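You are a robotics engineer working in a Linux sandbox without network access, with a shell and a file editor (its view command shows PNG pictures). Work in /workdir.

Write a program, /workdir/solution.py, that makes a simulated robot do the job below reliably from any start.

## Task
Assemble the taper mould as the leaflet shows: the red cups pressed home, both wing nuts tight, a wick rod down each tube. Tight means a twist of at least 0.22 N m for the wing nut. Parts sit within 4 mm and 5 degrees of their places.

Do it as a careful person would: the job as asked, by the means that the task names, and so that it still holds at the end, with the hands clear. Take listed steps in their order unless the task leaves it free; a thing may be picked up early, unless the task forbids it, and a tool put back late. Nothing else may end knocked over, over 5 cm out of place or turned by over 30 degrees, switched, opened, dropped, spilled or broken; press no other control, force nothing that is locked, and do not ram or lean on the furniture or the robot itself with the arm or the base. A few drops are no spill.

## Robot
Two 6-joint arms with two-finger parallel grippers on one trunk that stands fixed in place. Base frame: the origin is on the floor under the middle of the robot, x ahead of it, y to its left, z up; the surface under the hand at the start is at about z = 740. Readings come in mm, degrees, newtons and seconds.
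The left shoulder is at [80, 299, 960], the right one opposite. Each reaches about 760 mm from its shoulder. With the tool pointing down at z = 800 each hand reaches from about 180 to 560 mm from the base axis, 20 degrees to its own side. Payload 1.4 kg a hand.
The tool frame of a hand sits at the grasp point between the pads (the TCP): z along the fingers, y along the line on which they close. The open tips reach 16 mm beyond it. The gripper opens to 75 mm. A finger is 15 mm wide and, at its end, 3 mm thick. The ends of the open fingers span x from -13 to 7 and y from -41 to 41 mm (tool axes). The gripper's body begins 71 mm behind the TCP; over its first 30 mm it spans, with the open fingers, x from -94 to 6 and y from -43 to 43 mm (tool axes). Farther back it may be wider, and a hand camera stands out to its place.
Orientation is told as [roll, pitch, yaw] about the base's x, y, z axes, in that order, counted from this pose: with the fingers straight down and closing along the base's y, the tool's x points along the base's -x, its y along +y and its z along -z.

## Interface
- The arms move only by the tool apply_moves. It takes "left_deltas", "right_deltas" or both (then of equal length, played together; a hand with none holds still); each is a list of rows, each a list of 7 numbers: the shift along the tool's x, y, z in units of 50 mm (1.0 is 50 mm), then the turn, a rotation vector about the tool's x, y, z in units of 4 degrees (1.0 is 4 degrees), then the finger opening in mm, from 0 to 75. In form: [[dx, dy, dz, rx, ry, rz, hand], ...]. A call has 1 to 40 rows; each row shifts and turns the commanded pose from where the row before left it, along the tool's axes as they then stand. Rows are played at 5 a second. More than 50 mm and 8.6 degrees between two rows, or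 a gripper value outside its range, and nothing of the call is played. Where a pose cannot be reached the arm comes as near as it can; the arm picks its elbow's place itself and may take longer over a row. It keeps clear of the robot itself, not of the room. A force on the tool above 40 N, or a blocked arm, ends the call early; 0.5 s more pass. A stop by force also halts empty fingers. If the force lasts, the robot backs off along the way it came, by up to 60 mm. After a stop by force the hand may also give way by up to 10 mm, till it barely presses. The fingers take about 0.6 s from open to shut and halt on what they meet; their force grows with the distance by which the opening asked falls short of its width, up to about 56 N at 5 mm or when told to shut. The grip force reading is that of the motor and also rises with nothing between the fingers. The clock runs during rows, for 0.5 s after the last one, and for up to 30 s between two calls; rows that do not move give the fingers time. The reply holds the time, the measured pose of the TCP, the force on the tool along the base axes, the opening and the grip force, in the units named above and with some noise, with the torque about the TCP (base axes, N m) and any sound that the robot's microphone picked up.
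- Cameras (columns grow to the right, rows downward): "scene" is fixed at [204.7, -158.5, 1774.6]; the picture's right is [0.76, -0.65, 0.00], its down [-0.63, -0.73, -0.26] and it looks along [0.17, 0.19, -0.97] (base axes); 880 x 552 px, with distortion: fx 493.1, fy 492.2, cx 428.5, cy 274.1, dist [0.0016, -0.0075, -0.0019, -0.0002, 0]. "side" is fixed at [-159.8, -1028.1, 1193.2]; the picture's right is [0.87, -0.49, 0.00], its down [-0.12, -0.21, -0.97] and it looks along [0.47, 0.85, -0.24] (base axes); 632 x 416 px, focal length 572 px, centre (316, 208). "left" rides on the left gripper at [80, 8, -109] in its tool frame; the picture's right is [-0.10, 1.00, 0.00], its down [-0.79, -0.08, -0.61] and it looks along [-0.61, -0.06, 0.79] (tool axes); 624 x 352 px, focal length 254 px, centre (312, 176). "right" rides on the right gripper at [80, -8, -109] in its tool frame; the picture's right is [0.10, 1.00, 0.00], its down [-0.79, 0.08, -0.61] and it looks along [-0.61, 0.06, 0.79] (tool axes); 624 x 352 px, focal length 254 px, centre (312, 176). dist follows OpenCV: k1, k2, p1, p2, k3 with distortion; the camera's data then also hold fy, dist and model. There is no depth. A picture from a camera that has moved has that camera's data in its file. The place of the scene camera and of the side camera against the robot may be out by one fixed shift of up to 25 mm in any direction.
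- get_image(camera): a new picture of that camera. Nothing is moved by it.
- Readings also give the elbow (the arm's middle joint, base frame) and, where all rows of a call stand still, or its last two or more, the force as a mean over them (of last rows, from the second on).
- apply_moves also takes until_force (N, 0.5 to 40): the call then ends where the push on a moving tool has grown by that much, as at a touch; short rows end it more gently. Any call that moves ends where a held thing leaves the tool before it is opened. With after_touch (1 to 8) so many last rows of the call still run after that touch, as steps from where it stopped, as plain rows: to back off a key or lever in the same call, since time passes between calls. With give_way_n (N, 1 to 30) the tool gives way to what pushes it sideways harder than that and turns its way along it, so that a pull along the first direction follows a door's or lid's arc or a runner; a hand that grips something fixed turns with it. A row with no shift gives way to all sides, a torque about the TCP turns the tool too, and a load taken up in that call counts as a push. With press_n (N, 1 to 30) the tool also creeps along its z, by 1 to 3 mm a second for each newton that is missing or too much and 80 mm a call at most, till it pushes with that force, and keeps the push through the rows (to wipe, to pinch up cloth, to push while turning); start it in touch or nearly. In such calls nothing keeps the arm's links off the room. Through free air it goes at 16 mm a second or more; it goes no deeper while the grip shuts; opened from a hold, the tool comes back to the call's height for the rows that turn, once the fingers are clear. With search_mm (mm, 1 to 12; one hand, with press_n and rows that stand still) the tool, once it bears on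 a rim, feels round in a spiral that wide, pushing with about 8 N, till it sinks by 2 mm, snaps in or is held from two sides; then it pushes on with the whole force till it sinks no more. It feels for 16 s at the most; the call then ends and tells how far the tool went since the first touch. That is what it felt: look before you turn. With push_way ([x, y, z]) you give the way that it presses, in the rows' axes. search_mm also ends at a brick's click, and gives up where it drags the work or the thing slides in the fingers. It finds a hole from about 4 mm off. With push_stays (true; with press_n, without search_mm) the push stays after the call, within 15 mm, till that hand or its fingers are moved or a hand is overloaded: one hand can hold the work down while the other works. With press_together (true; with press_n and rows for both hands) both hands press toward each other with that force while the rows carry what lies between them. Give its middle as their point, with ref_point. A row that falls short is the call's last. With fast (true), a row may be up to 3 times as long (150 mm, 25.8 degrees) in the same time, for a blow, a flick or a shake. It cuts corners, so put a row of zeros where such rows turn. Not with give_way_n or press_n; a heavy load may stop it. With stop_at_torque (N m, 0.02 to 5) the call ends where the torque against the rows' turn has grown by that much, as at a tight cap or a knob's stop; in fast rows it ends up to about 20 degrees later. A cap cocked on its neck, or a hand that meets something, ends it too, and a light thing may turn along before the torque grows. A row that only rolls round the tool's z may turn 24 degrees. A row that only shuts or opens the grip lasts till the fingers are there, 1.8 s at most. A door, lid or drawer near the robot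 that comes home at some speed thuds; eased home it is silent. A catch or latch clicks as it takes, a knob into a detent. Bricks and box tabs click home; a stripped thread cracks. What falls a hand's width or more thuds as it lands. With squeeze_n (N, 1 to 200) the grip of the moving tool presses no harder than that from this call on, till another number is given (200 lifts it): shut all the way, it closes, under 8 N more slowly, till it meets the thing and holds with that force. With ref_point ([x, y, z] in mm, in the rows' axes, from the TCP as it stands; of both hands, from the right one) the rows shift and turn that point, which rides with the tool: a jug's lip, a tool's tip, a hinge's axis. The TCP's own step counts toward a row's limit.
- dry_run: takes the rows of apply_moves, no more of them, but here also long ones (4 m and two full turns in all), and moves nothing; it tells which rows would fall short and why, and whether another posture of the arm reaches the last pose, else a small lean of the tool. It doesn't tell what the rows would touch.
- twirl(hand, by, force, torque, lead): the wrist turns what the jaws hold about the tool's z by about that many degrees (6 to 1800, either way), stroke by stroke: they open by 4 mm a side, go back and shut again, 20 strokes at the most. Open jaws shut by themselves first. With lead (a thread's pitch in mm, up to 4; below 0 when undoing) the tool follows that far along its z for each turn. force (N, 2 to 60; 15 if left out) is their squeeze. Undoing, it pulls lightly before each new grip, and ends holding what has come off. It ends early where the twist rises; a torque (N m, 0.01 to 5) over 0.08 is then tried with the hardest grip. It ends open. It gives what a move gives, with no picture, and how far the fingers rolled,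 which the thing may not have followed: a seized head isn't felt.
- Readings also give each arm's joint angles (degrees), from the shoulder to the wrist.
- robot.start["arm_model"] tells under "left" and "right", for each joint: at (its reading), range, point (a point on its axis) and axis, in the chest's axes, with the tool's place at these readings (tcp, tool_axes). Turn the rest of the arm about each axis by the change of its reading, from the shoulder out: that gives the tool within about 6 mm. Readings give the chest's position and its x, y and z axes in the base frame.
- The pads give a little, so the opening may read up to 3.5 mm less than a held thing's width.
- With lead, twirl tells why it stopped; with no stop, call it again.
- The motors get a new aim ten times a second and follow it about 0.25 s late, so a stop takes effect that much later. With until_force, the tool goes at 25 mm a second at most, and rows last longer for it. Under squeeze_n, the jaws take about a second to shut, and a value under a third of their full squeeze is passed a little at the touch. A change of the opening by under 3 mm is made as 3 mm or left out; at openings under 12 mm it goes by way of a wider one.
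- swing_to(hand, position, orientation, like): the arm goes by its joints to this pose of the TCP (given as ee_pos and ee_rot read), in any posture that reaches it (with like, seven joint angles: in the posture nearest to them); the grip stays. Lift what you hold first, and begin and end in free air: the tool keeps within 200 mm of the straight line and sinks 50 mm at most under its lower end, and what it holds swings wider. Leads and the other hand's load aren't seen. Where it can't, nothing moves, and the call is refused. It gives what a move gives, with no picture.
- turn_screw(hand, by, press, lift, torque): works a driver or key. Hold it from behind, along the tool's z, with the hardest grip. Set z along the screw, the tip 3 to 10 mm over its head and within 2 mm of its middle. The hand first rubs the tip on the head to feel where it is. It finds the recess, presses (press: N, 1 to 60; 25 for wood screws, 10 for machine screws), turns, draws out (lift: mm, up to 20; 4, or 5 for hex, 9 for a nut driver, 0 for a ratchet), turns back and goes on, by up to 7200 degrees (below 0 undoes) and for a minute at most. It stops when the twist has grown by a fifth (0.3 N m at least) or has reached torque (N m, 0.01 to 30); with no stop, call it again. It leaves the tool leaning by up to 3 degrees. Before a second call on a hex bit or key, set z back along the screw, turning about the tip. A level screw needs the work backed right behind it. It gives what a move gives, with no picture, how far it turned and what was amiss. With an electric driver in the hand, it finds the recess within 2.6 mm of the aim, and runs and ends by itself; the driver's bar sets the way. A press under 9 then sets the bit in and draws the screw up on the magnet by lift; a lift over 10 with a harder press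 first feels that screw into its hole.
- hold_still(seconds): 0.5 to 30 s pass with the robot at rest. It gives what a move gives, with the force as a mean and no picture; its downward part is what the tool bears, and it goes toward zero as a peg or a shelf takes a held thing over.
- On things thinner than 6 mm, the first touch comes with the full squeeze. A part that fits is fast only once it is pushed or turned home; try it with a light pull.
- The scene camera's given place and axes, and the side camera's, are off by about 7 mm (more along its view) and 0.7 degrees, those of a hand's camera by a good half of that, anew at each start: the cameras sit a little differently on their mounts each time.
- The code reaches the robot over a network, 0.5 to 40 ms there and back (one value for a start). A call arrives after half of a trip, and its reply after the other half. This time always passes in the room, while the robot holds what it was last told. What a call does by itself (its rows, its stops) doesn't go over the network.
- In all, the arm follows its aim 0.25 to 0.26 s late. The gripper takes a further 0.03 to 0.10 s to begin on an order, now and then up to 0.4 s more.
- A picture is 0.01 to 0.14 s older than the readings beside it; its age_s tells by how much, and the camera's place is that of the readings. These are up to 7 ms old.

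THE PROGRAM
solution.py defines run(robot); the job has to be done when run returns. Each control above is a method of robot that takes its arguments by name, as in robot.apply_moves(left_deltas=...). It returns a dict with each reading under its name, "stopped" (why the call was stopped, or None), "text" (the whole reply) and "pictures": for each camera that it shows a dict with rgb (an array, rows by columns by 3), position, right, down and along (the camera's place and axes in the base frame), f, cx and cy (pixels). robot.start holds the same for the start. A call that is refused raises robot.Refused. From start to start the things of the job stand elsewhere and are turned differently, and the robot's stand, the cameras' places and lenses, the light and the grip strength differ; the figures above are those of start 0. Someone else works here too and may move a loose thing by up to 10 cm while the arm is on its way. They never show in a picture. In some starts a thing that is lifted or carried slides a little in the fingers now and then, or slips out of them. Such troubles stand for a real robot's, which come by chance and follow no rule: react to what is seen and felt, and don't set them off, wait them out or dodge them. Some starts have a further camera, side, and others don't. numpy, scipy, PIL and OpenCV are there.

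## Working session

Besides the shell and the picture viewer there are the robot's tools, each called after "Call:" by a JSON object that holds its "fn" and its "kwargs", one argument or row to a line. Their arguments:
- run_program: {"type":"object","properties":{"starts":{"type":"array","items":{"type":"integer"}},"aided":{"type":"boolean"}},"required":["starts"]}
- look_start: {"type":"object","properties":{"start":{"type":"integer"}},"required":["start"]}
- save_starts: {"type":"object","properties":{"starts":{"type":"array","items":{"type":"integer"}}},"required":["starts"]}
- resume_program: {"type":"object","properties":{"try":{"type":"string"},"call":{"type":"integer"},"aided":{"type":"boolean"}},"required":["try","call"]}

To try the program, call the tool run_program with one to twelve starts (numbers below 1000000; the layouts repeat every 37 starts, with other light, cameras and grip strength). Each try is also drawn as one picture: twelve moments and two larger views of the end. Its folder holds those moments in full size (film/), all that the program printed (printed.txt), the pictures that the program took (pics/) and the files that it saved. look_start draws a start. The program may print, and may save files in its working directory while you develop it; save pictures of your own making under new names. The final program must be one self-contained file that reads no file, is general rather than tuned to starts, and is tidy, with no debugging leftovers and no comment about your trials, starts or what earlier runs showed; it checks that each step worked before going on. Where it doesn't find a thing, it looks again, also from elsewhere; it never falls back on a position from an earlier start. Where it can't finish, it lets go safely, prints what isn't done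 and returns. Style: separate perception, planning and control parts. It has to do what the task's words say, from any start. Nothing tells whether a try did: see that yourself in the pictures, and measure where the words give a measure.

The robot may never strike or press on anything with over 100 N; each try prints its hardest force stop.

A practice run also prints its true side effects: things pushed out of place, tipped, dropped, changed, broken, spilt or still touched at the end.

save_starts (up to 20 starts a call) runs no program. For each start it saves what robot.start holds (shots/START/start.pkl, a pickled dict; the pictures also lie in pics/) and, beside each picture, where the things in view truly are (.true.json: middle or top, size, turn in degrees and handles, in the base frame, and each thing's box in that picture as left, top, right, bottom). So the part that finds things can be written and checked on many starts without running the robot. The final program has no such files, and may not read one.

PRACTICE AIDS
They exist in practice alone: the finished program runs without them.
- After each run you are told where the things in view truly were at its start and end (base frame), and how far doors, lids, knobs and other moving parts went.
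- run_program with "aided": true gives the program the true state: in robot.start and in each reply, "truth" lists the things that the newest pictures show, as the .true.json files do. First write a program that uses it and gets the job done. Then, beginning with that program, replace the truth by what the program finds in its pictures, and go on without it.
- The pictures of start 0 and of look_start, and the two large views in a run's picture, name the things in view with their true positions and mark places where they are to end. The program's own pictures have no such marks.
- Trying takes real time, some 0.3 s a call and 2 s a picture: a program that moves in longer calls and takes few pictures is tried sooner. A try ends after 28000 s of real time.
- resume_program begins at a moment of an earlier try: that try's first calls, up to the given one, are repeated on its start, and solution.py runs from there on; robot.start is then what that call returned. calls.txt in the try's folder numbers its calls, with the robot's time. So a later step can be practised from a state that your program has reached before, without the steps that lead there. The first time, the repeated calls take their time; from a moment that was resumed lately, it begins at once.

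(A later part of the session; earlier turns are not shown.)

```bash
cd /workdir/dev/src; cat d_edges.py e_board.py
```

```text
# ======================================================================================================
# Perception: pictures and edges
# ======================================================================================================
# An edge list is an array (n, 3, 3): for each sample its point, its direction (the inside lies to the left
# as seen from the camera), and the weights of log R, G, B whose sum rises from the inside to the outside.


def screened(points, eyes, screens):
    """Whether boxes, given by their bounds, stand between the points and the eyes."""
    way = eyes - points
    way = np.where(abs(way) < 1e-9, 1e-9, way)
    shares = (screens - points[..., None, None, :]) / way[:, None, None]
    enter, leave = shares.min(2).max(2), shares.max(2).min(2)
    return ((leave > enter) & (enter * norm(way)[:, None] > 3) & (enter < 1)).any(1)


class View:
    """A picture with its camera, and a mask of the pixels that nothing of the robot hides."""

    def __init__(self, picture, frame=np.eye(4)):
        self.rgb = picture["rgb"]
        self.focal = np.array([picture["f"], picture.get("fy", picture["f"])])
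        self.centre = np.array([picture["cx"], picture["cy"]]) - 0.5
        self.distortion = picture.get("dist")
        u, _, vt = np.linalg.svd(np.stack([picture["right"], picture["down"], picture["along"]], 1))
        self.camera = frame @ pose(u @ vt, picture["position"])
        self.size = np.array(self.rgb.shape[1::-1])
        self.free = np.ones(self.rgb.shape[:2], np.uint8)
        self.mat_colour, self.likenesses = None, {}

    def depth(self, points):
        return (points - pos(self.camera)) @ axis_of(self.camera)

    def scale(self, points):
        """Pixels for each mm at these points."""
        return self.focal[0] / np.maximum(self.depth(points), 1)

    def _lens_shift(self, flat):
        if self.distortion is None:
            return 0
        k1, k2, p1, p2, k3 = self.distortion
        a, b = flat[..., 0], flat[..., 1]
        r2 = np.minimum(a * a + b * b, 2)
        slant = np.stack([2 * p1 * a * b + p2 * (r2 + 2 * a * a), p1 * (r2 + 2 * b * b) + 2 * p2 * a * b], -1)
        return flat * (r2 * (k1 + r2 * (k2 + r2 * k3)))[..., None] + slant

    def lens_shift_at(self, pixel):
        return self._lens_shift((pixel - self.centre) / self.focal) * self.focal

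    def project(self, points):
        local = (points - pos(self.camera)) @ rot(self.camera)
        flat = local[..., :2] / np.maximum(local[..., 2:], 1)
        return (flat + self._lens_shift(flat)) * self.focal + self.centre

    def ray(self, pixels):
        flat = (pixels - self.centre) / self.focal
        flat = flat - self._lens_shift(flat)
        return np.concatenate([flat, np.ones_like(flat[..., :1])], -1) @ rot(self.camera).T

    def at_height(self, pixels, height):
        ray = self.ray(pixels)
        return pos(self.camera) + ray * (height - pos(self.camera)[2]) / np.minimum(ray[..., 2:], -1e-3)

    def sample(self, image, pixels):
        column, row = np.moveaxis(np.clip(pixels + 0.5, 0, self.size - 1).astype(int), -1, 0)
        return image[row, column]

    def shows_pixels(self, pixels):
        return ((pixels > 2) & (pixels < self.size - 3)).all(-1) & (self.sample(self.free, pixels) > 0)

    def shows(self, points):
        return (self.depth(points) > 20) & self.shows_pixels(self.project(points))

    def behind(self, points, screens):
        return screened(points, pos(self.camera), screens)

    def paint(self, image, pieces, value, margin=0):
        """Fills the outlines of convex pieces into an image."""
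        for piece in pieces:
            depths = self.depth(piece) - 8
            if depths.min() < 0 < depths.max():
                front, back = grid(np.flatnonzero(depths > 0), np.flatnonzero(depths <= 0))
                share = depths[front] / (depths[front] - depths[back])
                piece = np.r_[piece[depths > 0], piece[front] + share[:, None] * (piece[back] - piece[front])]
            if depths.max() > 0:
                outline = cv2.convexHull((np.clip(self.project(piece), -3e4, 3e4) * 8).astype(np.int32))
                cv2.fillConvexPoly(image, outline, value, shift=3)
                if margin:
                    cv2.polylines(image, [outline], True, value, 2 * margin, shift=3)
        return image

    def hide(self, pieces, margin=3):
        self.paint(self.free, pieces, 0, margin)

    def cue(self, contrast, blur=0.0):
        """How much each pixel looks like the inside of an edge with this contrast."""
        image = np.log(self.rgb + np.float32(12)) @ -np.float32(contrast)
        return cv2.GaussianBlur(image, (0, 0), blur) if blur else image


def path_edges(points, contrast, spacing, trim=0.0):
    """Samples along a polyline, but for a stretch at each corner."""
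    edges = [np.zeros((0, 3, 3))]
    for a, b in zip(points[:-1], points[1:]):
        length, way = norm(b - a) - 2 * trim, unit(b - a)
        count = max(1, int(length / spacing))
        places = a + (trim + (np.arange(count) + 0.5) / count * length)[:, None] * way
        edges.append(np.stack(np.broadcast_arrays(places, way, contrast), 1))
    return np.concatenate(edges)


def circle_edges(centre, radius, contrast, count=24):
    angles = np.arange(count) * 2 * np.pi / count
    return np.stack(np.broadcast_arrays(centre + radius * heading(angles), heading(angles + np.pi / 2), contrast), 1)


def moved_edges(frame, edges):
    return np.stack([carry(frame, edges[:, 0]), edges[:, 1] @ rot(frame).T, edges[:, 2]], 1)


def silhouette_edges(view, pieces, contrast, spacing=2.5):
    """Samples along the outline that a set of convex pieces has in a view."""
    outlines, edges = [], []
    for piece in pieces:
        pixels = view.project(piece).astype(np.float32)
        order = cv2.convexHull(pixels, clockwise=True, returnPoints=False)[:, 0]
        ring, flat = piece[np.r_[order, order[0]]], pixels[np.r_[order, order[0]]]
        run = np.r_[0, np.cumsum(norm(np.diff(flat, axis=0)))]
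        stations = np.linspace(0, run[-1], int(np.clip(run[-1] / spacing, 8, 120)), endpoint=False)
        side = np.minimum(np.searchsorted(run, stations, "right") - 1, len(order) - 1)
        share = ((stations - run[side]) / (run[side + 1] - run[side] + 1e-9))[:, None]
        way = ring[side + 1] - ring[side]
        edges.append(np.stack(np.broadcast_arrays(ring[side] + share * way, unit(way), contrast), 1))
        outlines.append(flat)
    for i, own in enumerate(edges):
        pixels = view.project(own[:, 0])
        for flat in outlines[:i] + outlines[i + 1:]:
            way = unit(np.diff(flat, axis=0))
            offset = pixels[:, None] - flat[:-1]
            outside = (offset[..., 1] * way[:, 0] - offset[..., 0] * way[:, 1]).max(1) > 0.7
            own, pixels = own[outside], pixels[outside]
        edges[i] = own
    return np.concatenate(edges)


def search_edges(view, edges, reach):
    """Looks for each edge within some pixels; gives the pixels found, the normals, and the steps' heights."""
    pixels = view.project(edges[:, 0])
    along = unit(view.project(edges[:, 0] + 0.1 * edges[:, 1]) - pixels)
    normals = np.stack([-along[:, 1], along[:, 0]], 1)
    offsets = np.arange(-reach - 3, reach + 3.01, 0.5)
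    lines = pixels[:, None] + offsets[:, None] * normals[:, None]
    strips = [cv2.remap(view.rgb, (lines + k * along[:, None]).astype(np.float32), None, cv2.INTER_LINEAR,
                        borderMode=cv2.BORDER_REPLICATE) for k in (-1, 0, 1)]
    profile = np.mean(strips, 0, dtype=np.float32)
    cue = np.einsum("nsc,nc->ns", np.log(profile + 12), edges[:, 2])
    steps = cue[:, 9:-3] - cue[:, 3:-9]
    best = np.argmax(np.minimum(steps, 1.2) * (1 - 0.5 * (offsets[6:-6] / reach) ** 2), 1)
    rows, near = np.arange(len(edges)), np.arange(-4, 5)
    light = profile[rows[:, None], best[:, None] + 6 + near] ** 2.2
    inside, outside = light[:, 0], light[:, -1]
    own_share = (outside * inside).sum(1) / ((inside * inside).sum(1) + 1e-6)
    by_colour = abs(edges[:, 2].sum(1)) < 1e-6
    change = outside - inside * np.where(by_colour, own_share, 1)[:, None]
    slope = np.einsum("nkc,nc->nk", light[:, 2:] - light[:, :-2], change)
    slope = np.maximum(slope - 0.4 * slope.max(1, keepdims=True), 0) + 1e-9
    found = pixels + (offsets[best + 6] + 0.5 * (slope @ near[1:-1]) / slope.sum(1))[:, None] * normals
    return found, normals, steps[rows, best] * view.shows_pixels(found)


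@dataclass
class Fit:
    """A pose found from edges: how well they fix it, and how many of those in sight were found there."""

    frame: np.ndarray
    information: np.ndarray
    found: int = 0
    sought: int = 0
    surprise: float = 0.0

    @property
    def share(self):
        return self.found / max(self.sought, 1)


def fit_pose(views, outline, start, doubt, reaches, guess=None):
    """Moves a frame till the edges that outline(view, frame) gives lie on those in the pictures.

    The frame is believed to be near start, with the covariance doubt.
    """
    fit, prior = Fit(start if guess is None else guess, np.zeros((6, 6))), np.linalg.inv(doubt)
    for reach in reaches:
        matches, fit.sought = [], 0
        for view in views:
            edges = outline(view, fit.frame)
            edges = edges[view.shows(edges[:, 0])]
            fit.sought += len(edges)
            if len(edges):
                pixels, normals, steps = search_edges(view, edges, reach)
                seen = steps > 0.15
                matches.append((view, carry(invert(fit.frame), edges[seen, 0]), pixels[seen], normals[seen]))
        if not matches:
            fit.found = 0
            break
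        tolerance = max(0.6, reach / 4)
        for _ in range(3):
            errors, slopes = map(np.concatenate, zip(*(edge_equations(fit.frame, *match) for match in matches)))
            weighted = slopes.T / (1 + (errors / tolerance) ** 2) ** 2 / tolerance ** 2
            fit.information, fit.found = weighted @ slopes, int((abs(errors) < 1).sum())
            pull = weighted @ errors + prior @ difference(start, fit.frame)
            fit.frame = nudged(fit.frame, np.linalg.solve(fit.information + prior, pull))
    step = difference(fit.frame, start)
    fit.surprise = step @ prior @ step
    return fit


def edge_equations(frame, view, local_points, pixels, normals):
    points = carry(frame, local_points)
    seen = (points - pos(view.camera)) @ rot(view.camera)
    depth, across = np.maximum(seen[:, 2:], 1), normals * view.focal
    slopes = np.c_[across / depth, -(across * seen[:, :2]).sum(1, keepdims=True) / depth ** 2] @ rot(view.camera).T
    return ((pixels - view.project(points)) * normals).sum(1), np.c_[slopes, np.cross(points - pos(frame), slopes)]


def fit_camera(views, outline, start, doubt, reaches, guess=None):
    """Finds the camera's pose from the edges of fixed things, which outline(view) gives."""
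    for view in views:
        view.camera = start
    guess = None if guess is None else start @ invert(guess) @ start
    edges = {view: outline(view) for view in views}
    fit = fit_pose(views, lambda view, frame: moved_edges(frame @ invert(start), edges[view]), start, doubt, reaches,
                   guess)
    fit.frame = start @ invert(fit.frame) @ start
    return fit


def spread(shift, angle, frame=np.eye(4)):
    """A pose's covariance from its deviations in mm and degrees along a frame's axes."""
    axes = np.kron(np.eye(2), rot(frame))
    return axes @ np.diag(np.r_[np.ones(3) * shift, np.ones(3) * angle * DEG] ** 2) @ axes.T
# ======================================================================================================
# Perception: the board and the fingers
# ======================================================================================================

FIXED_SCREENS = bounds([BASE, BLOCK, RACK] + POSTS, -1)


def box_edges(view, box, contrast, spacing, near_level):
    """The four sides of a box: the top edges of the far ones, the near ones at a given level or not at all."""
    low, high = box.min(0), box.max(0)
    ring = np.array([(low[0], low[1]), (high[0], low[1]), high[:2], (low[0], high[1]), low[:2]])
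    edges = []
    for a, b in zip(ring[:-1], ring[1:]):
        near = np.cross(np.r_[b - a, 0], EZ)[:2] @ (pos(view.camera)[:2] - a) > 0
        level = near_level if near else high[2]
        if level:
            edges.append(path_edges(np.array([(*a, level), (*b, level)]), contrast, spacing, trim=6))
    return edges


def board_edges(view):
    edges = (box_edges(view, MAT, GREEN, 8, MAT[:, 2].max()) + box_edges(view, BASE, OFF_GREEN, 6, None)
             + box_edges(view, BLOCK, LIT_WOOD, 6, BLOCK_TOP) + box_edges(view, RACK, WOOD, 7, MAT_TOP)
             + [circle_edges((0, y, BLOCK_TOP - 2.2), 16.5, HOLE_IN_WOOD) for y in SOCKETS]
             + [circle_edges((x, y, top), radius, LIT_WOOD, int(radius) + 3) for x, y, radius, top in PEGS])
    edges = np.concatenate(edges)
    return edges[~view.behind(edges[:, 0], FIXED_SCREENS)]


def colour_marks():
    """Places on and round the board, each with 1 where it is green and -1 where it is wood."""
    x, y = grid(np.arange(-190, 200, 20.0), np.arange(-410, 420, 20.0))
    on_mat = (x > -145) & (x < 165) & (abs(y) < 375)
    bare = ~((abs(x) < 50) & (abs(y) < 160)) & ~((x > 90) & (abs(y) < 160) & on_mat) & ~(abs(y + 320) < 30)
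    marks = [np.c_[x, y, np.where(on_mat, MAT_TOP, TABLE_TOP), np.where(on_mat, 1, -1)][bare]]
    for box in (BLOCK, RACK):
        low, high = box.min(0), box.max(0)
        x, y = grid(np.arange(low[0] + 6, high[0], 14), np.arange(low[1] + 6, high[1], 14))
        marks.append(np.stack(np.broadcast_arrays(x, y, high[2], -2), 1))
    marks = np.concatenate(marks)
    return marks[:, :3], marks[:, 3]


def greenness(view, blur):
    return np.clip(3 * view.cue(GREEN, blur), -1, 1)


def likely_cameras(view, cameras, count):
    """Those of many camera poses from which the picture's colours suit the board best."""
    points, signs = colour_marks()
    green, scores = greenness(view, 2.0), []
    for batch in np.array_split(cameras, len(cameras) // 200 + 1):
        seen = carry(view.camera @ invert(batch), points)
        scores.append((view.sample(green, view.project(seen)) * view.shows(seen)) @ signs)
    return cameras[np.argsort(-np.concatenate(scores))[:count]]


def locate_camera(view, doubt, random):
    """Fits a view's camera to the board. Where it may be far off, several rough guesses are tried."""
    start = view.camera
    blur = view.focal[0] * np.sqrt(np.trace(doubt[:3, :3]) / 200 ** 2 + np.trace(doubt[3:, 3:]))
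    if blur < 5:
        fits = [fit_camera([view], board_edges, start, doubt, (8, 4, 3) if blur > 1.5 else (4, 3))]
    else:
        samples = nudged(start, random.multivariate_normal(np.zeros(6), doubt, 2000))
        fits = [fit_camera([view], board_edges, start, doubt, (24, 16, 10, 6, 3, 3), guess)
                for guess in [start, *likely_cameras(view, samples, 4)]]
    view.camera = start
    return max(fits, key=lambda fit: fit.found - fit.surprise)


def find_board(picture):
    """The board's frame in the robot's, from a picture; None if it doesn't show."""
    view, step = View(picture), 6.0
    xs, ys = np.arange(0, 1100, step), np.arange(-900, 900, step)
    floor = np.stack(np.broadcast_arrays(xs[:, None], ys, MAT_TOP), -1)
    green = (view.sample(greenness(view, 1.0), view.project(floor)) * view.shows(floor)).astype(np.float32)
    points, signs = colour_marks()
    best = (-np.inf, None)
    for yaw in np.arange(-45, 45.1, 1.5) * DEG:
        cells = np.round(points @ about(EZ, yaw).T / step).astype(int)[:, :2] + 80
        pattern = np.zeros((161, 161), np.float32)
        np.add.at(pattern, tuple(cells.T), signs)
        scores = cv2.filter2D(green, -1, pattern, borderType=cv2.BORDER_CONSTANT)
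        i, j = np.unravel_index(scores.argmax(), scores.shape)
        best = max(best, (scores[i, j], pose(about(EZ, yaw), (xs[i], ys[j], 0))), key=lambda entry: entry[0])
    view = View(picture, invert(best[1]))
    start = view.camera
    fit = fit_camera([view], board_edges, start, spread(20, 1.5), (10, 6, 3, 3))
    if fit.found < 80:
        return None
    board = best[1] @ start @ invert(fit.frame)
    return pose(about(EZ, yaw_of(board)), carry(board, MAT_TOP * EZ) * (1, 1, 0))


def finger_edges(view):
    outline = FINGER_OUTLINE + (0, WIDE_OPEN / 2, 0)
    return np.concatenate([path_edges(line, DARK, 2, trim=0.8) for line in (outline, outline[::-1] * (1, -1, 1))])


def locate_seat(picture, seat):
    """The camera's pose on the hand, from a picture of the open fingers."""
    view = View(picture)
    guesses = [shifted(seat, shift) for shift in np.r_[np.zeros((1, 3)), 7 * np.eye(3), -7 * np.eye(3)]]
    fits = [fit_camera([view], finger_edges, seat, spread(4, 0.45), (12, 6, 3, 2), guess) for guess in guesses]
    return max(fits, key=lambda fit: fit.found - fit.surprise)
```

```bash
cd /workdir/dev/src; cat f_parts.py
```

```text
# ======================================================================================================
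# Perception: the parts
# ======================================================================================================

WORK_AREA = np.array([(-250, -480), (250, 480)])
LEAFLET = corners((-2, -210, 0), (4, 210, 297))
TUBE_RIM, CUP_BORE = 11.1, 13.3


def mat_colour(view):
    """The mat's log colour in this view; None if too little of it shows."""
    points, signs = colour_marks()
    points = points[(signs > 0) & view.shows(points)]
    return np.median(np.log(view.sample(view.rgb, view.project(points)) + 12.0), 0) if len(points) > 25 else None


def likeness(view, colour):
    """For each pixel, from -50 to 100, how well it, set against the mat, has the colour of a kind of part."""
    if not view.likenesses:
        tints = cv2.GaussianBlur(np.log(view.rgb + np.float32(12)), (0, 0), 0.7) - np.float32(view.mat_colour)
        red, yellow, light = tints[..., 0] - tints[..., 1], tints[..., 1] - tints[..., 2], tints[..., 2]
        metal = np.min([(light - 0.25) / 2, 0.34 - red, 0.05 - yellow, 0.3 + yellow], 0)
        brass = np.minimum(yellow - 0.33, 0.75 - red)
        margins = {RED: red - 0.66, BRASS: brass, BLUE: -0.3 - yellow, BRIGHT: metal,
                   MIRROR: np.min([0.42 - red, 0.11 - yellow, 0.3 + yellow], 0)}
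        view.likenesses = {key: np.clip(margin * 1500, -50, 100).astype(np.int8) for key, margin in margins.items()}
    return view.likenesses[colour]


def find_leaflet(view):
    """The leaflet that leans behind the board, as a list of pieces."""
    x, y, yaw = grid(np.arange(175, 280, 5.0), np.arange(-200, 201, 8.0), np.arange(-16, 17, 4) * DEG)
    frames = pose(about(EZ, yaw) @ about(EY, 25 * DEG), np.c_[x, y, np.full(len(x), TABLE_TOP)])
    along, up = grid(np.r_[-230, -218, np.linspace(-202, 202, 13), 218, 230], [-20, -8, 8, 20, 50, 80])
    points = carry(frames, np.c_[np.minimum(up, 0), along, np.maximum(up, 0)])
    signs = np.where((abs(along) < 210) & (up > 0), 1, -1)
    scores = (view.sample(likeness(view, BRIGHT), view.project(points)) > 0) * view.shows(points) @ signs
    return [carry(frames[scores.argmax()], LEAFLET)] if scores.max() > 0.3 * (signs > 0).sum() else []


def ground(points):
    """The height of what a part would lie on at these points."""
    height = np.full(points.shape[:-1], TABLE_TOP, np.float32)
    x, y = points[..., 0], points[..., 1]
    for low, high in bounds([BOARD, BASE, BLOCK, RACK] + RESTS):
        if x.max() > low[0] and x.min() < high[0] and y.max() > low[1] and y.min() < high[1]:
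            inset = np.minimum(np.minimum(x - low[0], high[0] - x), np.minimum(y - low[1], high[1] - y))
            height = np.maximum(height, np.minimum(high[2], low[2] + 40 * (inset - 1.5)))
    return height


def lowered(kind, frames):
    """The poses, raised or lowered till the part touches the ground."""
    points = carry(frames, kind.wires)
    return shifted(frames, (ground(points) - points[..., 2]).max(-1)[..., None] * EZ)


def level_around(kind, middle):
    ring = middle + (kind.radius + 4) * heading(np.arange(12) * np.pi / 6)
    return np.ptp(ground(np.r_[ring, (ring + middle) / 2])) < 1


class Patch:
    """The part of a picture round a place, in coarse cells, for trying many poses of a part at once."""

    def __init__(self, view, kind, middle, screens):
        self.view, self.kind = view, kind
        self.side = 2 * int((1.2 * kind.radius + 10) / kind.grain)
        self.cell = kind.grain * view.scale(middle)
        self.origin = view.project(middle) - self.cell * self.side / 2
        pixels = self.origin + self.cell * (np.stack(grid(*[np.arange(self.side)] * 2), 1) + 0.5)
        points = pos(view.camera) + view.ray(pixels) * view.depth(middle)
        near = screens[(screens[:, 0] < points.max(0) + 250).all(1) & (screens[:, 1] > points.min(0) - 250).all(1)]
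        self.open = (view.shows_pixels(pixels) & ~view.behind(points, near)).astype(np.float32)
        values = view.sample(likeness(view, MIRROR if kind is TUBE else kind.colour), pixels) / np.float32(100)
        if kind is ROD:
            values = np.maximum(values, view.sample(likeness(view, BRASS), pixels) / np.float32(300))
        if kind is TUBE:
            light = np.log(view.sample(view.rgb, pixels)[:, 2] + np.float32(12)).reshape(self.side, -1)
            ridge = cv2.morphologyEx(light, cv2.MORPH_TOPHAT, cv2.getStructuringElement(cv2.MORPH_ELLIPSE, (13, 13)))
            values = np.clip(np.minimum(values, 8 * (ridge.ravel() - 0.2)), -0.5, 1)
        self.values = values * self.open
        self.weight = np.clip(self.cell / 2, 0.2, 2)

    def covered(self, frames, points):
        to_camera = (invert(self.view.camera) @ frames).astype(np.float32)
        seen = carry(to_camera, points)
        shift = self.view.centre - self.origin + self.view.lens_shift_at(self.origin)
        cells = (seen[..., :2] / np.maximum(seen[..., 2:], 1) * np.float32(self.view.focal / self.cell)
                 + np.float32(shift / self.cell))
        cells = np.clip(cells, 0, self.side - 1).astype(np.int32)
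        covered = np.zeros((len(frames), self.side ** 2), np.float32)
        covered[np.arange(len(frames))[:, None], cells[..., 0] * self.side + cells[..., 1]] = 1
        return covered

    def scores(self, frames):
        batches = np.array_split(frames, len(frames) // 100 + 1)
        return np.concatenate([self.covered(batch, self.kind.skin) @ self.values for batch in batches])

    def evidence(self, frame):
        """The share of the part that is in sight, and the share of that which has the part's colour."""
        points = self.kind.skin
        covered = self.covered(frame[None], points[points[:, 2] > -15] if self.kind is ROD else points)[0]
        inner, outer = (cv2.dilate(covered.reshape(self.side, -1), np.ones((n, n))).ravel() for n in (5, 9))
        filled, spilt = (cells @ (self.values > 0.34) / max(cells @ self.open, 1) for cells in (covered, outer - inner))
        return covered @ self.open / covered.sum(), filled - spilt * (2 if self.kind is TUBE else 0.5)


def rim_evidence(view, centres, screens=None, axes=np.eye(3)):
    """For tube rims at these centres: the share in sight, and how well a thin bright ring shows there."""
    spokes = heading(np.arange(16) * np.pi / 8) @ axes.T
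    light = view.cue(BRIGHT)
    rings = [centres[:, None] + radius * spokes for radius in (TUBE_RIM, TUBE_RIM - 4, TUBE_RIM + 4)]
    rim, inner, outer = (cv2.remap(light, view.project(ring).astype(np.float32), None, cv2.INTER_LINEAR)
                         for ring in rings)
    seen = view.shows(rings[0]) & view.shows(rings[2]) & (unit(pos(view.camera) - rings[0]) @ axes[:, 2] > 0.5)
    if screens is not None:
        seen &= ~view.behind(rings[0].reshape(-1, 3), screens).reshape(seen.shape)
    ridge = np.clip((rim - np.maximum(inner, outer)) / 0.2, -0.5, 1)
    ridge[view.sample(likeness(view, RED), view.project(rings[0])) > 0] = 0
    return seen.mean(1), 1.2 * (ridge * seen).sum(1) / np.maximum(seen.sum(1), 1)


def standing_tubes(view):
    """Poses at which a view shows the rim of a tube that stands on the mat, the clearest first."""
    top = MAT_TOP + 82
    light = view.cue(BRIGHT)
    ridges = (cv2.morphologyEx(light, cv2.MORPH_TOPHAT, np.ones((3 + 2 * int(2 * view.scale(top * EZ)),) * 2)) > 0.15)
    x, y = grid(np.arange(-170, 190, 1.5), np.arange(-400, 400, 1.5))
    floor, shape = np.c_[x, y, np.full(len(x), top)], (len(np.unique(x)), -1)
    marked = (view.sample(ridges, view.project(floor)) & view.shows(floor)).reshape(shape).astype(np.float32)
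    ring = (abs(norm(np.stack(np.mgrid[-9:10, -9:10], -1)) * 1.5 - TUBE_RIM) < 1.0).astype(np.float32)
    votes = cv2.filter2D(marked, -1, ring / ring.sum()).ravel()
    centres = floor[np.argsort(-votes)[:min(4000, (votes > 0.25).sum())]]
    frames = []
    if len(centres):
        share, quality = rim_evidence(view, centres)
        quality = quality * (share > 0.75)
        while quality.max() > 0.5 and len(frames) < 8:
            best = centres[quality.argmax()]
            frames.append(pose(position=best - 41 * EZ))
            quality[norm(centres - best) < 20] = 0
    return frames


def racked_rod(x, yaw=np.pi / 2):
    return pose(about(EZ, yaw), (x, RACK[:, 1].mean(), MAT_TOP - ROD.vertices[:, 2].min()))


def resting_plate():
    return pose(about(EZ, np.pi / 2), np.concatenate(RESTS).mean(0) * (1, 0, 0) + (RESTS[0][:, 2].max() + 4) * EZ)


def standing_rods(view):
    """The poses that suit a view best for rods in the holes of the rack."""
    frames = []
    for x in RACK_HOLES:
        turned = racked_rod(x, np.arange(0, 180, 10) * DEG)
        if view.shows(pos(turned[0])):
            frames.append(turned[Patch(view, ROD, pos(turned[0]), FIXED_SCREENS).scores(turned).argmax()])
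    return frames


def stands(part, kind):
    return part.kind is kind and part.tilt < 25 * DEG


def evidence(view, part, screens):
    """How much of a part a view should show, and how well it does show it there (both from 0 to 1)."""
    if view.depth(part.middle) < 50 or norm(view.project(part.middle) - view.centre) > norm(view.size):
        return 0.0, 0.0
    findings = [] if stands(part, TUBE) else [Patch(view, part.kind, part.middle, screens).evidence(part.frame)]
    if part.kind is TUBE:
        end = part.frame @ pose(about(EX, np.pi * (axis_of(part.frame) @ (pos(view.camera) - part.middle) < 0)))
        x, y = grid(*[np.arange(-2, 2.1, 1.0)] * 2)
        share, quality = rim_evidence(view, carry(end, np.c_[x, y, np.full(len(x), 41)]), screens, rot(end))
        findings.append((share.mean(), quality.max()))
    return max(findings, key=lambda finding: finding[1] * (finding[0] > 0.5))


def blobs(view, kind, known):
    """The middle pixels of the patches of a kind's colour that no known piece explains, the largest first."""
    mask = view.paint(((likeness(view, kind.colour) > 0) & (view.free > 0)).astype(np.uint8), known, 0, 2)
    if view.scale(MAT_TOP * EZ + pos(view.camera) * (1, 1, 0)) > 0.8:
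        mask = cv2.morphologyEx(mask, cv2.MORPH_OPEN, np.ones((3, 3)))
    _, _, stats, pixels = cv2.connectedComponentsWithStats(mask)
    places = view.at_height(pixels, MAT_TOP + 10)
    sizes = stats[:, cv2.CC_STAT_AREA] / view.scale(places) ** 2 / (len(kind.skin) * (0.7 * kind.grain) ** 2 / 4)
    inside = ((places[:, :2] > WORK_AREA[0]) & (places[:, :2] < WORK_AREA[1])).all(1)
    order = [i for i in np.argsort(-np.minimum(sizes, 1)) if i and inside[i] and 0.12 < sizes[i] < 6]
    return pixels[order[:8]]


def attitudes(kind, any_way):
    """Orientations to try for a part: as it rests on level ground, or leaning in any way."""
    yaws = about(EZ, np.arange(0, 360, 15 if kind is not PLATE else 5) * DEG)
    resting = np.concatenate([yaws @ swing(up, EZ) for up in kind.rests[kind is TUBE:]])
    if not any_way:
        return resting
    yaw, tilt, spin = grid(np.arange(0, 360, 24) * DEG, np.arange(25, 160, 22) * DEG,
                           np.arange(0, 1 if kind.round else 180, 22.5) * DEG)
    return np.r_[resting, about(EZ, yaw) @ about(EX, tilt) @ about(EZ, spin)]


def nearest_rest(kind, frames):
    """For each pose, the direction that would point up if the part settled, in the board's frame."""
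    ups = rot(frames)[..., 2, :]
    rests = np.r_[kind.rests, np.array(kind.rests) * (-1, -1, 1 if kind is NUT else -1)] + 0 * ups[..., None, :]
    if kind.round:
        rests[..., 1, :] = unit(ups * (1, 1, 0) + 1e-6 * EX)
    nearest = np.take_along_axis(rests, (rests * ups[..., None, :]).sum(-1).argmax(-1)[..., None, None], -2)
    return (rot(frames) @ np.swapaxes(nearest, -1, -2))[..., 0]


def unrest(kind, frames):
    return angle_between(nearest_rest(kind, frames), EZ)


def levelled(kind, frame):
    middle, rotation = carry(frame, kind.middle), swing(nearest_rest(kind, frame), EZ) @ rot(frame)
    return pose(rotation, middle - rotation @ kind.middle)


def hollowness(view, frames):
    """For the end of a cup that faces the camera: how much darker it is inside its rim, and how well it shows.

    The latter is negative where that end is the one that should be closed.
    """
    facing = (unit(pos(view.camera) - pos(frames)) * axis_of(frames)).sum(-1)
    end = 15 * np.sign(facing)[:, None, None] * axis_of(frames)[:, None]
    spokes = heading(np.arange(16) * np.pi / 8)
    rim, bore = (carry(frames, ring) + end for ring in (14.3 * spokes, np.r_[10.5 * spokes, 6 * spokes[::2]]))
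    seen = (view.shows(rim) & (view.sample(likeness(view, RED), view.project(rim)) > 0)).mean(1)
    rim, bore = (np.log(view.sample(view.rgb, view.project(ring))[..., 0] + 12.0) for ring in (rim, bore))
    step = np.percentile(rim, 30, axis=1) - np.percentile(bore, 15, axis=1)
    return np.clip(step / 0.5, 0, 1), np.sign(facing) * np.clip((abs(facing) - 0.25) / 0.3, 0, 1) * seen ** 2


def search_pose(kind, views, ray_origin, ray, screens, random):
    """The pose, on the ground and near a ray, at which a part suits the colours in the views best."""
    def onto_ray(frames):
        for _ in range(2):
            middles = carry(frames, kind.middle)
            on_ray = ray_origin + ray * ((middles[:, 2] - ray_origin[2]) / ray[2])[:, None]
            frames = lowered(kind, shifted(frames, on_ray - middles))
        return frames

    def rate(frames):
        scores = sum(patch.weight * patch.scores(frames) for patch in patches)
        for patch in patches * (kind is CUP):
            step, shown = hollowness(patch.view, frames)
            scores += 20 * patch.weight * step * np.maximum(shown, 0) * (axis_of(frames)[:, 2] > 0.5)
        middles = carry(frames, kind.middle)
        unlikely = 0.08 * np.minimum(unrest(kind, frames) / (12 * DEG), 1) + 0.01 * (middles[:, 2] - ground(middles))
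        return scores - abs(scores) * unlikely

    rough = ray_origin + ray * (MAT_TOP + 5 - ray_origin[2]) / ray[2]
    any_way = kind is NUT or (kind is CUP and not level_around(kind, rough))
    frames = onto_ray(lowered(kind, pose(attitudes(kind, any_way), rough)))
    middle = np.median(carry(frames, kind.middle), 0)
    patches = [Patch(view, kind, middle, screens) for view in views]
    scores = rate(frames)
    for size in (1.0, 0.8, 0.6, 0.4, 0.25):
        kept = np.argsort(-scores)[:int(4 + 20 * size ** 2)]
        parents = frames[np.resize(kept, 120)]
        steps = random.normal(size=(120, 6)) * size * np.r_[4, 4, 0, np.full(3, min(10, 220 / kind.radius) * DEG)]
        steps[:, 3:5] *= any_way * (random.random((120, 1)) < 0.6)
        children = nudged(parents, steps)
        children = shifted(children, steps[:, :3] + carry(parents, kind.middle) - carry(children, kind.middle))
        children = lowered(kind, children)
        frames, scores = np.r_[frames[kept], children], np.r_[scores[kept], rate(children)]
    return frames[scores.argmax()]


def turn_top_up(part):
    """Makes the open end of a cup, or the upper end of a tube, its top."""
    votes = axis_of(part.frame)[2] + 0.1
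    if part.kind is CUP:
        findings = [(*hollowness(view, part.frame[None]), view.scale(part.middle)) for view in part.views]
        seen = sum((2 * step[0] - 1) * shown[0] * scale ** 2 for step, shown, scale in findings)
        votes = 1e-3 * votes + (seen if abs(seen) > part.assurance else part.assurance)
        part.assurance = min(abs(votes), 1.0)
    part.frame = part.frame @ pose(about(EX, np.pi * (part.kind.round and votes < 0)))


def part_edges(view, kind, frame):
    """The edges that a part with this pose shows in a view."""
    pieces = [carry(frame, piece) for piece in kind.pieces]
    end = np.sign(axis_of(frame) @ (pos(view.camera) - pos(frame)))
    upper = frame if end > 0 else frame @ pose(about(EX, np.pi))
    facing = abs(unit(pos(view.camera) - carry(upper, kind.vertices[:, 2].max() * EZ)) @ axis_of(frame)) > 0.3
    edges = [silhouette_edges(view, pieces[:2] if kind is ROD else pieces, MIRROR if kind is TUBE else kind.colour)]
    if kind is CUP and end > 0 and facing:
        edges.append(moved_edges(frame, circle_edges(15 * EZ, CUP_BORE, HOLE_IN_WOOD)))
    if kind is TUBE and facing:
        rims = np.r_[circle_edges(41 * EZ, 12, BRIGHT, 32), circle_edges(41 * EZ, 10.2, -np.array(BRIGHT), 32)]
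        edges = edges * int(abs(axis_of(frame)[2]) < 0.5) + [moved_edges(upper, rims)]
    if kind is PLATE:
        holes = [circle_edges((x, 0, 4), 13.3, DARK) for x in SOCKETS]
        edges.append(moved_edges(upper, np.concatenate(holes)))
    return np.concatenate(edges)


def fit_part(part, starts, doubt, screens, reaches=(5, 3, 2)):
    """The best fit of a part to the edges in its views, of those that begin at these poses."""
    def outline(view, frame):
        edges = part_edges(view, part.kind, frame)
        return edges[~view.behind(edges[:, 0], screens)]

    fits = [fit_pose(part.views, outline, start, doubt, reaches) for start in starts]
    return max(fits, key=lambda fit: 3 * fit.found - fit.sought)


def fit_lying_tube(part, frames, screens):
    """Shifts a lying tube from these poses, along itself and across, to where its edges suit best.

    Its colour tells little, as it mirrors what lies round it.
    """
    def best(frames, across, along):
        sides = unit(np.cross(axis_of(frames), EZ))
        starts = shifted(frames, along[:, None, None] * axis_of(frames) + across[:, None, None] * sides)
        starts = lowered(TUBE, starts.reshape(-1, 4, 4))
        return fit_part(part, starts, spread((5, 5, 0.3), (0.2, 0.2, 10)), screens, (9, 4, 2)).frame[None]

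    frames = best(np.array(frames), *grid([-7, 0, 7], [-18, 0, 18]))
    frames = best(frames, *grid([0], np.arange(-30, 31, 6)))
    return best(frames, *grid([-4, 0, 4], [-4, 0, 4]))[0]


def aligned(kind, frame, like):
    """Of the poses that look the same for a kind of part, the nearest to another."""
    if kind.round and axis_of(frame) @ axis_of(like) < 0:
        frame = frame @ pose(about(EX, np.pi))
    if kind.round:
        return pose(swing(axis_of(like), axis_of(frame)) @ rot(like), pos(frame))
    return frame @ pose(about(EZ, np.pi * (frame[:3, 0] @ like[:3, 0] < 0)))


def outline_share(view, part, screens):
    """The share of a part's outline that a view shows about where it should be."""
    fit = fit_part(Part(part.kind, part.frame, [view]), [part.frame], spread((2, 2, 0.5), (1, 1, 4)), screens)
    return fit.found / max(fit.sought, 20)


def fit_held(view, seat, kind, frame, opening):
    """The pose of a held part in the tool's frame. It is thought to be the given one, but may have slid or swung."""
    close = copy.copy(view)
    close.camera, close.free = seat, np.ones_like(view.free)
    part, screens = Part(kind, frame, [close]), bounds(finger_pieces(opening) + HAND_BODY)
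    doubt, pads = spread((1.2, 0.6, 1.2), (1.0, 2.0, 1.0)), pose(position=(-1, 0, 8))
    fit = fit_part(part, [frame], doubt, screens, (6, 3, 2))
    if fit.share < 0.45:
        x, z, swung = grid([-4, 0, 4], [-5, 0, 5], np.arange(-3, 4) * min(250 / kind.radius, 13) * DEG)
        moves = pads @ pose(about(EY, swung), np.c_[x, 0 * x, z]) @ invert(pads)
        other = fit_part(part, moves @ frame, doubt, screens, (6, 3, 2))
        fit = other if other.share > 0.6 and other.found > fit.found + 15 else fit
    return fit
```

```bash
cd /workdir/dev/src; cat g_workspace.py h_clearance.py
```

```text
# ======================================================================================================
# Perception: what is known of the table
# ======================================================================================================


class Interrupted(Exception):
    """A step didn't go as planned."""


class Workspace:
    """The parts that lie about or sit in the mould, kept up to date from every picture."""

    def __init__(self, board, random):
        self.random, self.platform = random, carry(invert(board), PLATFORM)
        self.parts, self.held, self.leaflet, self.views, self.mat_colours = [], None, None, [], {}
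        self.lost = {kind: MAT_TOP * EZ for kind in KINDS}  # where to begin a search that is due

    def loose(self, kind):
        return [part for part in self.parts if part.kind is kind and part.place is None]

    def mounted(self, kind):
        return {part.place: part for part in self.parts if part.kind is kind and part.place is not None}

    def free_places(self, kind):
        return [place for place in range(kind.count) if place not in self.mounted(kind)]

    def missing(self, kind):
        return sum(part.kind is kind for part in self.parts + [self.held] if part) < kind.count

    def lose(self, part):
        self.lost[part.kind] = part.middle
        if part in self.parts:
            self.parts.remove(part)

    def pieces(self, but=None):
        return [piece for part in self.parts if part is not but for piece in part.pieces]

    def pieces_in_mould(self):
        return [piece for part in self.parts if part.place is not None for piece in part.pieces]

    def screens(self, but=None):
        return np.r_[FIXED_SCREENS, bounds(self.pieces(but), -1)]

    def prepare(self, view, camera):
        """Readies a view for judging colours. Tells whether that worked."""
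        colour = mat_colour(view)
        view.mat_colour = self.mat_colours[camera] = self.mat_colours.get(camera) if colour is None else colour
        if view.mat_colour is not None and self.leaflet is None:
            self.leaflet = find_leaflet(view)
        view.hide((self.leaflet or []) + [self.platform], 4)
        return view.mat_colour is not None

    def disturb(self, part):
        """Forgets the pictures so far, as a part may have moved since."""
        self.views, part.views, part.sharp = [], [], False

    def take_in(self, view):
        """Drops the parts that a new view belies, and adds those that it shows besides."""
        self.views = self.views[-15:] + [view]
        for part in [part for part in self.parts if part.place is None]:
            share, quality = evidence(view, part, self.screens(part))
            if share > 0.5 and quality < 0.5 and outline_share(view, part, self.screens(part)) > 0.36:
                quality = 0.5
            closest = all(view.scale(part.middle) > 1.2 * other.scale(part.middle) for other in part.views)
            if share > 0.6 and quality < (0.5 if closest else 0.4 if view.scale(part.middle) > 1.1 else 0.15):
                self.lose(part)
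            elif share > 0.5 and quality > 0.4:
                self._add_view(part, view)
        self._find_mounted(view)
        self._consider(Part(PLATE, resting_plate()), view)
        for frame in standing_rods(view):
            self._consider(Part(ROD, frame), view)
        for kind in KINDS:
            if self._expects(kind):
                self._seek(kind, view)
        for frame in standing_tubes(view):
            self._consider(Part(TUBE, frame), view)

    def _expects(self, kind):
        """Whether a further part of a kind may lie about. One that seems to be known may yet prove a mistake."""
        held = self.held is not None and self.held.kind is kind
        return self.missing(kind) if kind is PLATE else len(self.mounted(kind)) + held < kind.count

    def _seek(self, kind, view):
        tried = []
        for _ in range(10):
            known = self.pieces() + POSTS + [BASE, BLOCK] * (kind in (TUBE, PLATE))
            fresh = [pixel for pixel in blobs(view, kind, known) if all(norm(pixel - old) > 3 for old in tried)]
            if not fresh:
                return
            tried.append(fresh[0])
            frame = search_pose(kind, [view], pos(view.camera), view.ray(fresh[0]), self.screens(), self.random)
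            self._consider(Part(kind, frame), view)

    def _consider(self, part, view):
        if not self._expects(part.kind) or any(norm(other.middle - part.middle) < 20 for other in self.parts):
            return
        share, quality = evidence(view, part, self.screens())
        if share > 0.35 and quality > 0.5:
            for other in self.views:
                share, quality = evidence(other, part, self.screens())
                if other is view or (share > 0.5 and quality > 0.4):
                    self._add_view(part, other)
            turn_top_up(part)
            self.parts.append(part)

    @staticmethod
    def _add_view(part, view):
        """Keeps the three views that tell most: close ones, and those from other sides."""
        left, part.views, part.sharp = part.views + [view], [], False
        while left and len(part.views) < 3:
            def worth(candidate):
                apart = [angle_between(pos(candidate.camera) - part.middle, pos(kept.camera) - part.middle)
                         for kept in part.views]
                return candidate.scale(part.middle) * (0.4 + min(apart + [0.6]))
            part.views.append(left.pop(int(np.argmax([worth(candidate) for candidate in left]))))

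    def _shown_in_place(self, part, view):
        """How much of a mounted part a view should show, and how well its colour and its outline do show there.

        Takes note of how a nut or a rod is turned, and how high a nut stands.
        """
        screens = self.screens(part)
        if part.kind in (NUT, ROD) and view.shows(part.middle):
            heights = np.linspace(THREAD_END, THREAD_START, 4) if part.kind is NUT else pos(part.frame)[2:]
            yaw, height = grid(np.arange(0, 180, 5) * DEG, heights)
            frames = pose(about(EZ, yaw), np.c_[0 * yaw, 0 * yaw + part.frame[1, 3], height])
            best = frames[np.argsort(-Patch(view, part.kind, part.middle, screens).scores(frames))[:8]]
            fit = fit_part(Part(part.kind, part.frame, [view]), best, spread((0.6, 0.6, 1.5), (1, 1, 5)), screens)
            height = np.clip(pos(fit.frame)[2], heights[0], heights[-1])
            part.frame = pose(about(EZ, yaw_of(fit.frame)), (0, part.frame[1, 3], height))
        return *evidence(view, part, screens), outline_share(view, part, screens)

    def confirm(self, part, view):
        """Checks in a view that a part sits in its place."""
        if view is not None:
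            share, quality, outline = self._shown_in_place(part, view)
            if share > 0.3 and quality < 0.2 and outline < 0.3:
                self.lose(part)
                raise Interrupted(f"the {part.kind.name} isn't in its place")

    def _find_mounted(self, view):
        """Looks in their places for missing parts of the kind whose turn it is."""
        for kind in [kind for kind in ORDER if self.free_places(kind)][:1]:
            for place in self.free_places(kind):
                part = Part(kind, PLACES[kind][place], place=place)
                if self.missing(kind) and view.shows(part.middle) and view.scale(part.middle) > 0.7:
                    if min(self._shown_in_place(part, view)) > 0.55:
                        self.parts.append(part)

    def sharpen(self, part):
        """Finds a loose part's pose as well as its views allow."""
        kind, screens, before = part.kind, self.screens(part), part.frame
        if part.sharp or not part.views:
            return
        if not (stands(part, TUBE) or stands(part, ROD) or kind is PLATE):
            eye = pos(part.views[0].camera)
            part.frame = search_pose(kind, part.views, eye, part.middle - eye, screens, self.random)
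        resting = kind is not NUT and unrest(kind, part.frame) < 9 * DEG
        if resting:
            part.frame = lowered(kind, levelled(kind, part.frame))
        doubt = spread((3, 3, 0.3), (0.2, 0.2, 8)) if resting else spread((2, 2, 1.5), 8)
        starts = [aligned(kind, part.frame, before)]
        if kind is TUBE and not stands(part, TUBE):
            starts = [fit_lying_tube(part, starts + [before], screens)]
        part.frame, part.sharp = aligned(kind, fit_part(part, starts, doubt, screens).frame, before), True
        if kind is CUP:
            turn_top_up(part)
# ======================================================================================================
# Planning: reach, clearance and routes
# ======================================================================================================

TABLE = corners((-260, -900, 700), (700, 900, TABLE_TOP))
FLOORS = [TABLE, BOARD, BASE, BLOCK] + RESTS
FIXTURES = [RACK] + POSTS + [cylinder(radius, MAT_TOP, top, (x, y), 8) for x, y, radius, top in PEGS]
LEAST_GAP, GOOD_GAP, TRAVEL_GAP = 3.0, 9.0, 14.0
LEAST_BEND = 22 * DEG
FINGERTIP_BALL = 5.0  # only the balls of the fingertips are smaller than this


class Obstacles:
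    """Convex pieces to keep clear of. The fingertips may come closer to the floors than to the others."""

    def __init__(self, pieces, floors=FLOORS):
        self.pieces = [(piece.min(0), piece.max(0), faces(piece).astype(np.float32), is_floor)
                       for group, is_floor in ((pieces, False), (floors, True)) for piece in group]

    def gaps(self, balls, at_work=False):
        """The least gap, up to a little over the one for travel, for each set of balls (x, y, z, radius)."""
        flat, far = balls.reshape(-1, 4).astype(np.float32), TRAVEL_GAP + 1
        gaps = np.full(len(flat), far, np.float32)
        lows, highs = (np.ascontiguousarray(flat[:, :3].T + sign * (flat[:, 3] + far)) for sign in (-1, 1))
        low_most, high_most = lows.min(1, initial=np.inf), highs.max(1, initial=-np.inf)
        for low, high, planes, is_floor in self.pieces:
            if (low < high_most).all() and (high > low_most).all():
                near = np.flatnonzero((lows[2] < high[2]) & (lows[1] < high[1]) & (highs[1] > low[1]))
                near = near[(lows[0, near] < high[0]) & (highs[0, near] > low[0])]
                heights = (planes[:, :3] @ flat[near, :3].T + planes[:, 3:]).max(0) - flat[near, 3]
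                if is_floor and at_work:
                    heights = np.where(flat[near, 3] < FINGERTIP_BALL, 5 + 4 * heights, heights)
                gaps[near] = np.minimum(gaps[near], heights)
        return gaps.reshape(balls.shape[:-1]).min(-1)


def hand_balls():
    """Balls that fill the shut hand, and for each the side to which it moves as the hand opens."""
    levels, balls = np.array(FINGER_LEVELS[::-1]), []
    for z in (14.7, 10, 4, -3, -11, -21, -33, -47, -62):
        back, radius = np.interp(z, levels[:, 0], levels[:, 1]), np.interp(z, levels[:, 0], levels[:, 2]) / 2
        for x in np.linspace(back + radius, FINGER_FRONT - radius, int((FINGER_FRONT - back) / (2 * radius + 4)) + 2):
            balls += [(x, side * radius, z, radius + 0.02 * (14.7 - z), side) for side in (1, -1)]
    balls += [(x, y, -84, 19, 0) for x in (-80, -56, -32, -8) for y in (-29, 0, 29)]
    balls += [(-44, 0, z, 36, 0) for z in (-115, -145)] + [(x, 0, -117, 12, 0) for x in (5, 25, 45, 65)]
    return np.array(balls + [(87, y, -119, 24, 0) for y in (-6, 6)])


HAND_BALLS = hand_balls()


def arm_balls(model, joints, opening, load=np.zeros((0, 3))):
    """Balls that fill the hand, the wrist and the forearm at these joint readings, with a load's points."""
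    points, axes, tool = chain(joints + model.joint_errors(joints, 0.0))
    hand = HAND_BALLS[:, :3] + np.asarray(opening)[..., None, None] / 2 * HAND_BALLS[:, 4:] * EY
    elbow, pitch, lean = points[..., 2, :], points[..., 3, :], points[..., 4, :]
    links = [lean, lean + 60 * axes[..., 4, :], pitch, 0.75 * pitch + 0.25 * elbow, 0.5 * pitch + 0.5 * elbow]
    centres = np.concatenate([carry(tool, hand), np.stack(links, -2), carry(tool, load)], -2)
    radii = np.r_[HAND_BALLS[:, 3], 40, 40, 42, 36, 36, np.zeros(len(load))]
    return np.concatenate([carry(model.shoulder(), centres), radii[:, None] + 0 * centres[..., :1]], -1)


def strain(model, joints):
    """A cost for postures near the ends of the arm's reach; infinite beyond them."""
    both = np.stack([joints, joints + model.joint_errors(joints, 0.0)])
    margin = np.minimum(both - JOINT_LOW, JOINT_HIGH - both).min((0, -1))
    margin = np.minimum(margin - 3 * DEG, joints[..., 2] + np.pi / 2 - LEAST_BEND)
    margin = np.minimum(margin, 70 * DEG - abs(joints[..., 4]))
    return np.where(margin > 0, np.maximum(1 - margin / (12 * DEG), 0) ** 2, np.inf)


def slant(tools):
    return angle_between(axis_of(tools), -EZ)


def raised(joints, heights):
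    """The joints with the hand so much higher, or as near to that as the arm gets."""
    tools = shifted(forward(joints), heights[..., None] * EZ)
    for _ in range(3):
        lifted, stretch = inverse(tools)
        lack = np.maximum((UPPER_ARM + FOREARM) * (1 - np.cos(LEAST_BEND / 2)) - stretch, 0)
        tools = shifted(tools, -1.1 * lack[..., None] * heading(lifted[..., 0]))
    lifted = np.clip(inverse(tools)[0], JOINT_LOW + 2 * DEG, JOINT_HIGH - 2 * DEG)
    lifted[..., 4:] = joints[..., 4:]
    return lifted


def upper_hull(heights):
    """The lowest arch that passes over all these evenly spaced heights."""
    first, last, between = np.ix_(*[np.arange(len(heights))] * 3)
    chords = heights[first] + (heights[last] - heights[first]) * (between - first) / np.maximum(last - first, 1)
    return np.where((first <= between) & (between <= last), chords, 0).max((0, 1))


def route(model, start, goal, opening, load, obstacles):
    """Joint readings that lead from one posture to another in an arch over everything."""
    count = int(np.clip(abs(goal - start).max() / (2.5 * DEG), 3, 48))
    direct, heights = np.linspace(start, goal, count), np.arange(0, 260, 12.0)
    postures = raised(direct[:, None] + 0 * heights[:, None], heights + 0 * direct[:, :1])
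    gaps = obstacles.gaps(arm_balls(model, postures, opening, load))
    tight = gaps < np.minimum(TRAVEL_GAP, gaps.max(1, keepdims=True))
    needed = np.where(tight.any(1), heights[np.minimum(len(heights) - np.argmax(tight[:, ::-1], 1), len(heights) - 1)], 0)
    arch = upper_hull(np.maximum(needed, np.maximum(np.r_[needed[1:], 0], np.r_[0, needed[:-1]])))
    climb, sink = np.arange(0, arch[0], 10), np.arange(0, arch[-1], 10)[::-1]
    return raised(direct[np.r_[0 * climb, np.arange(count), 0 * sink - 1].astype(int)], np.r_[climb, arch, sink])[1:]
```

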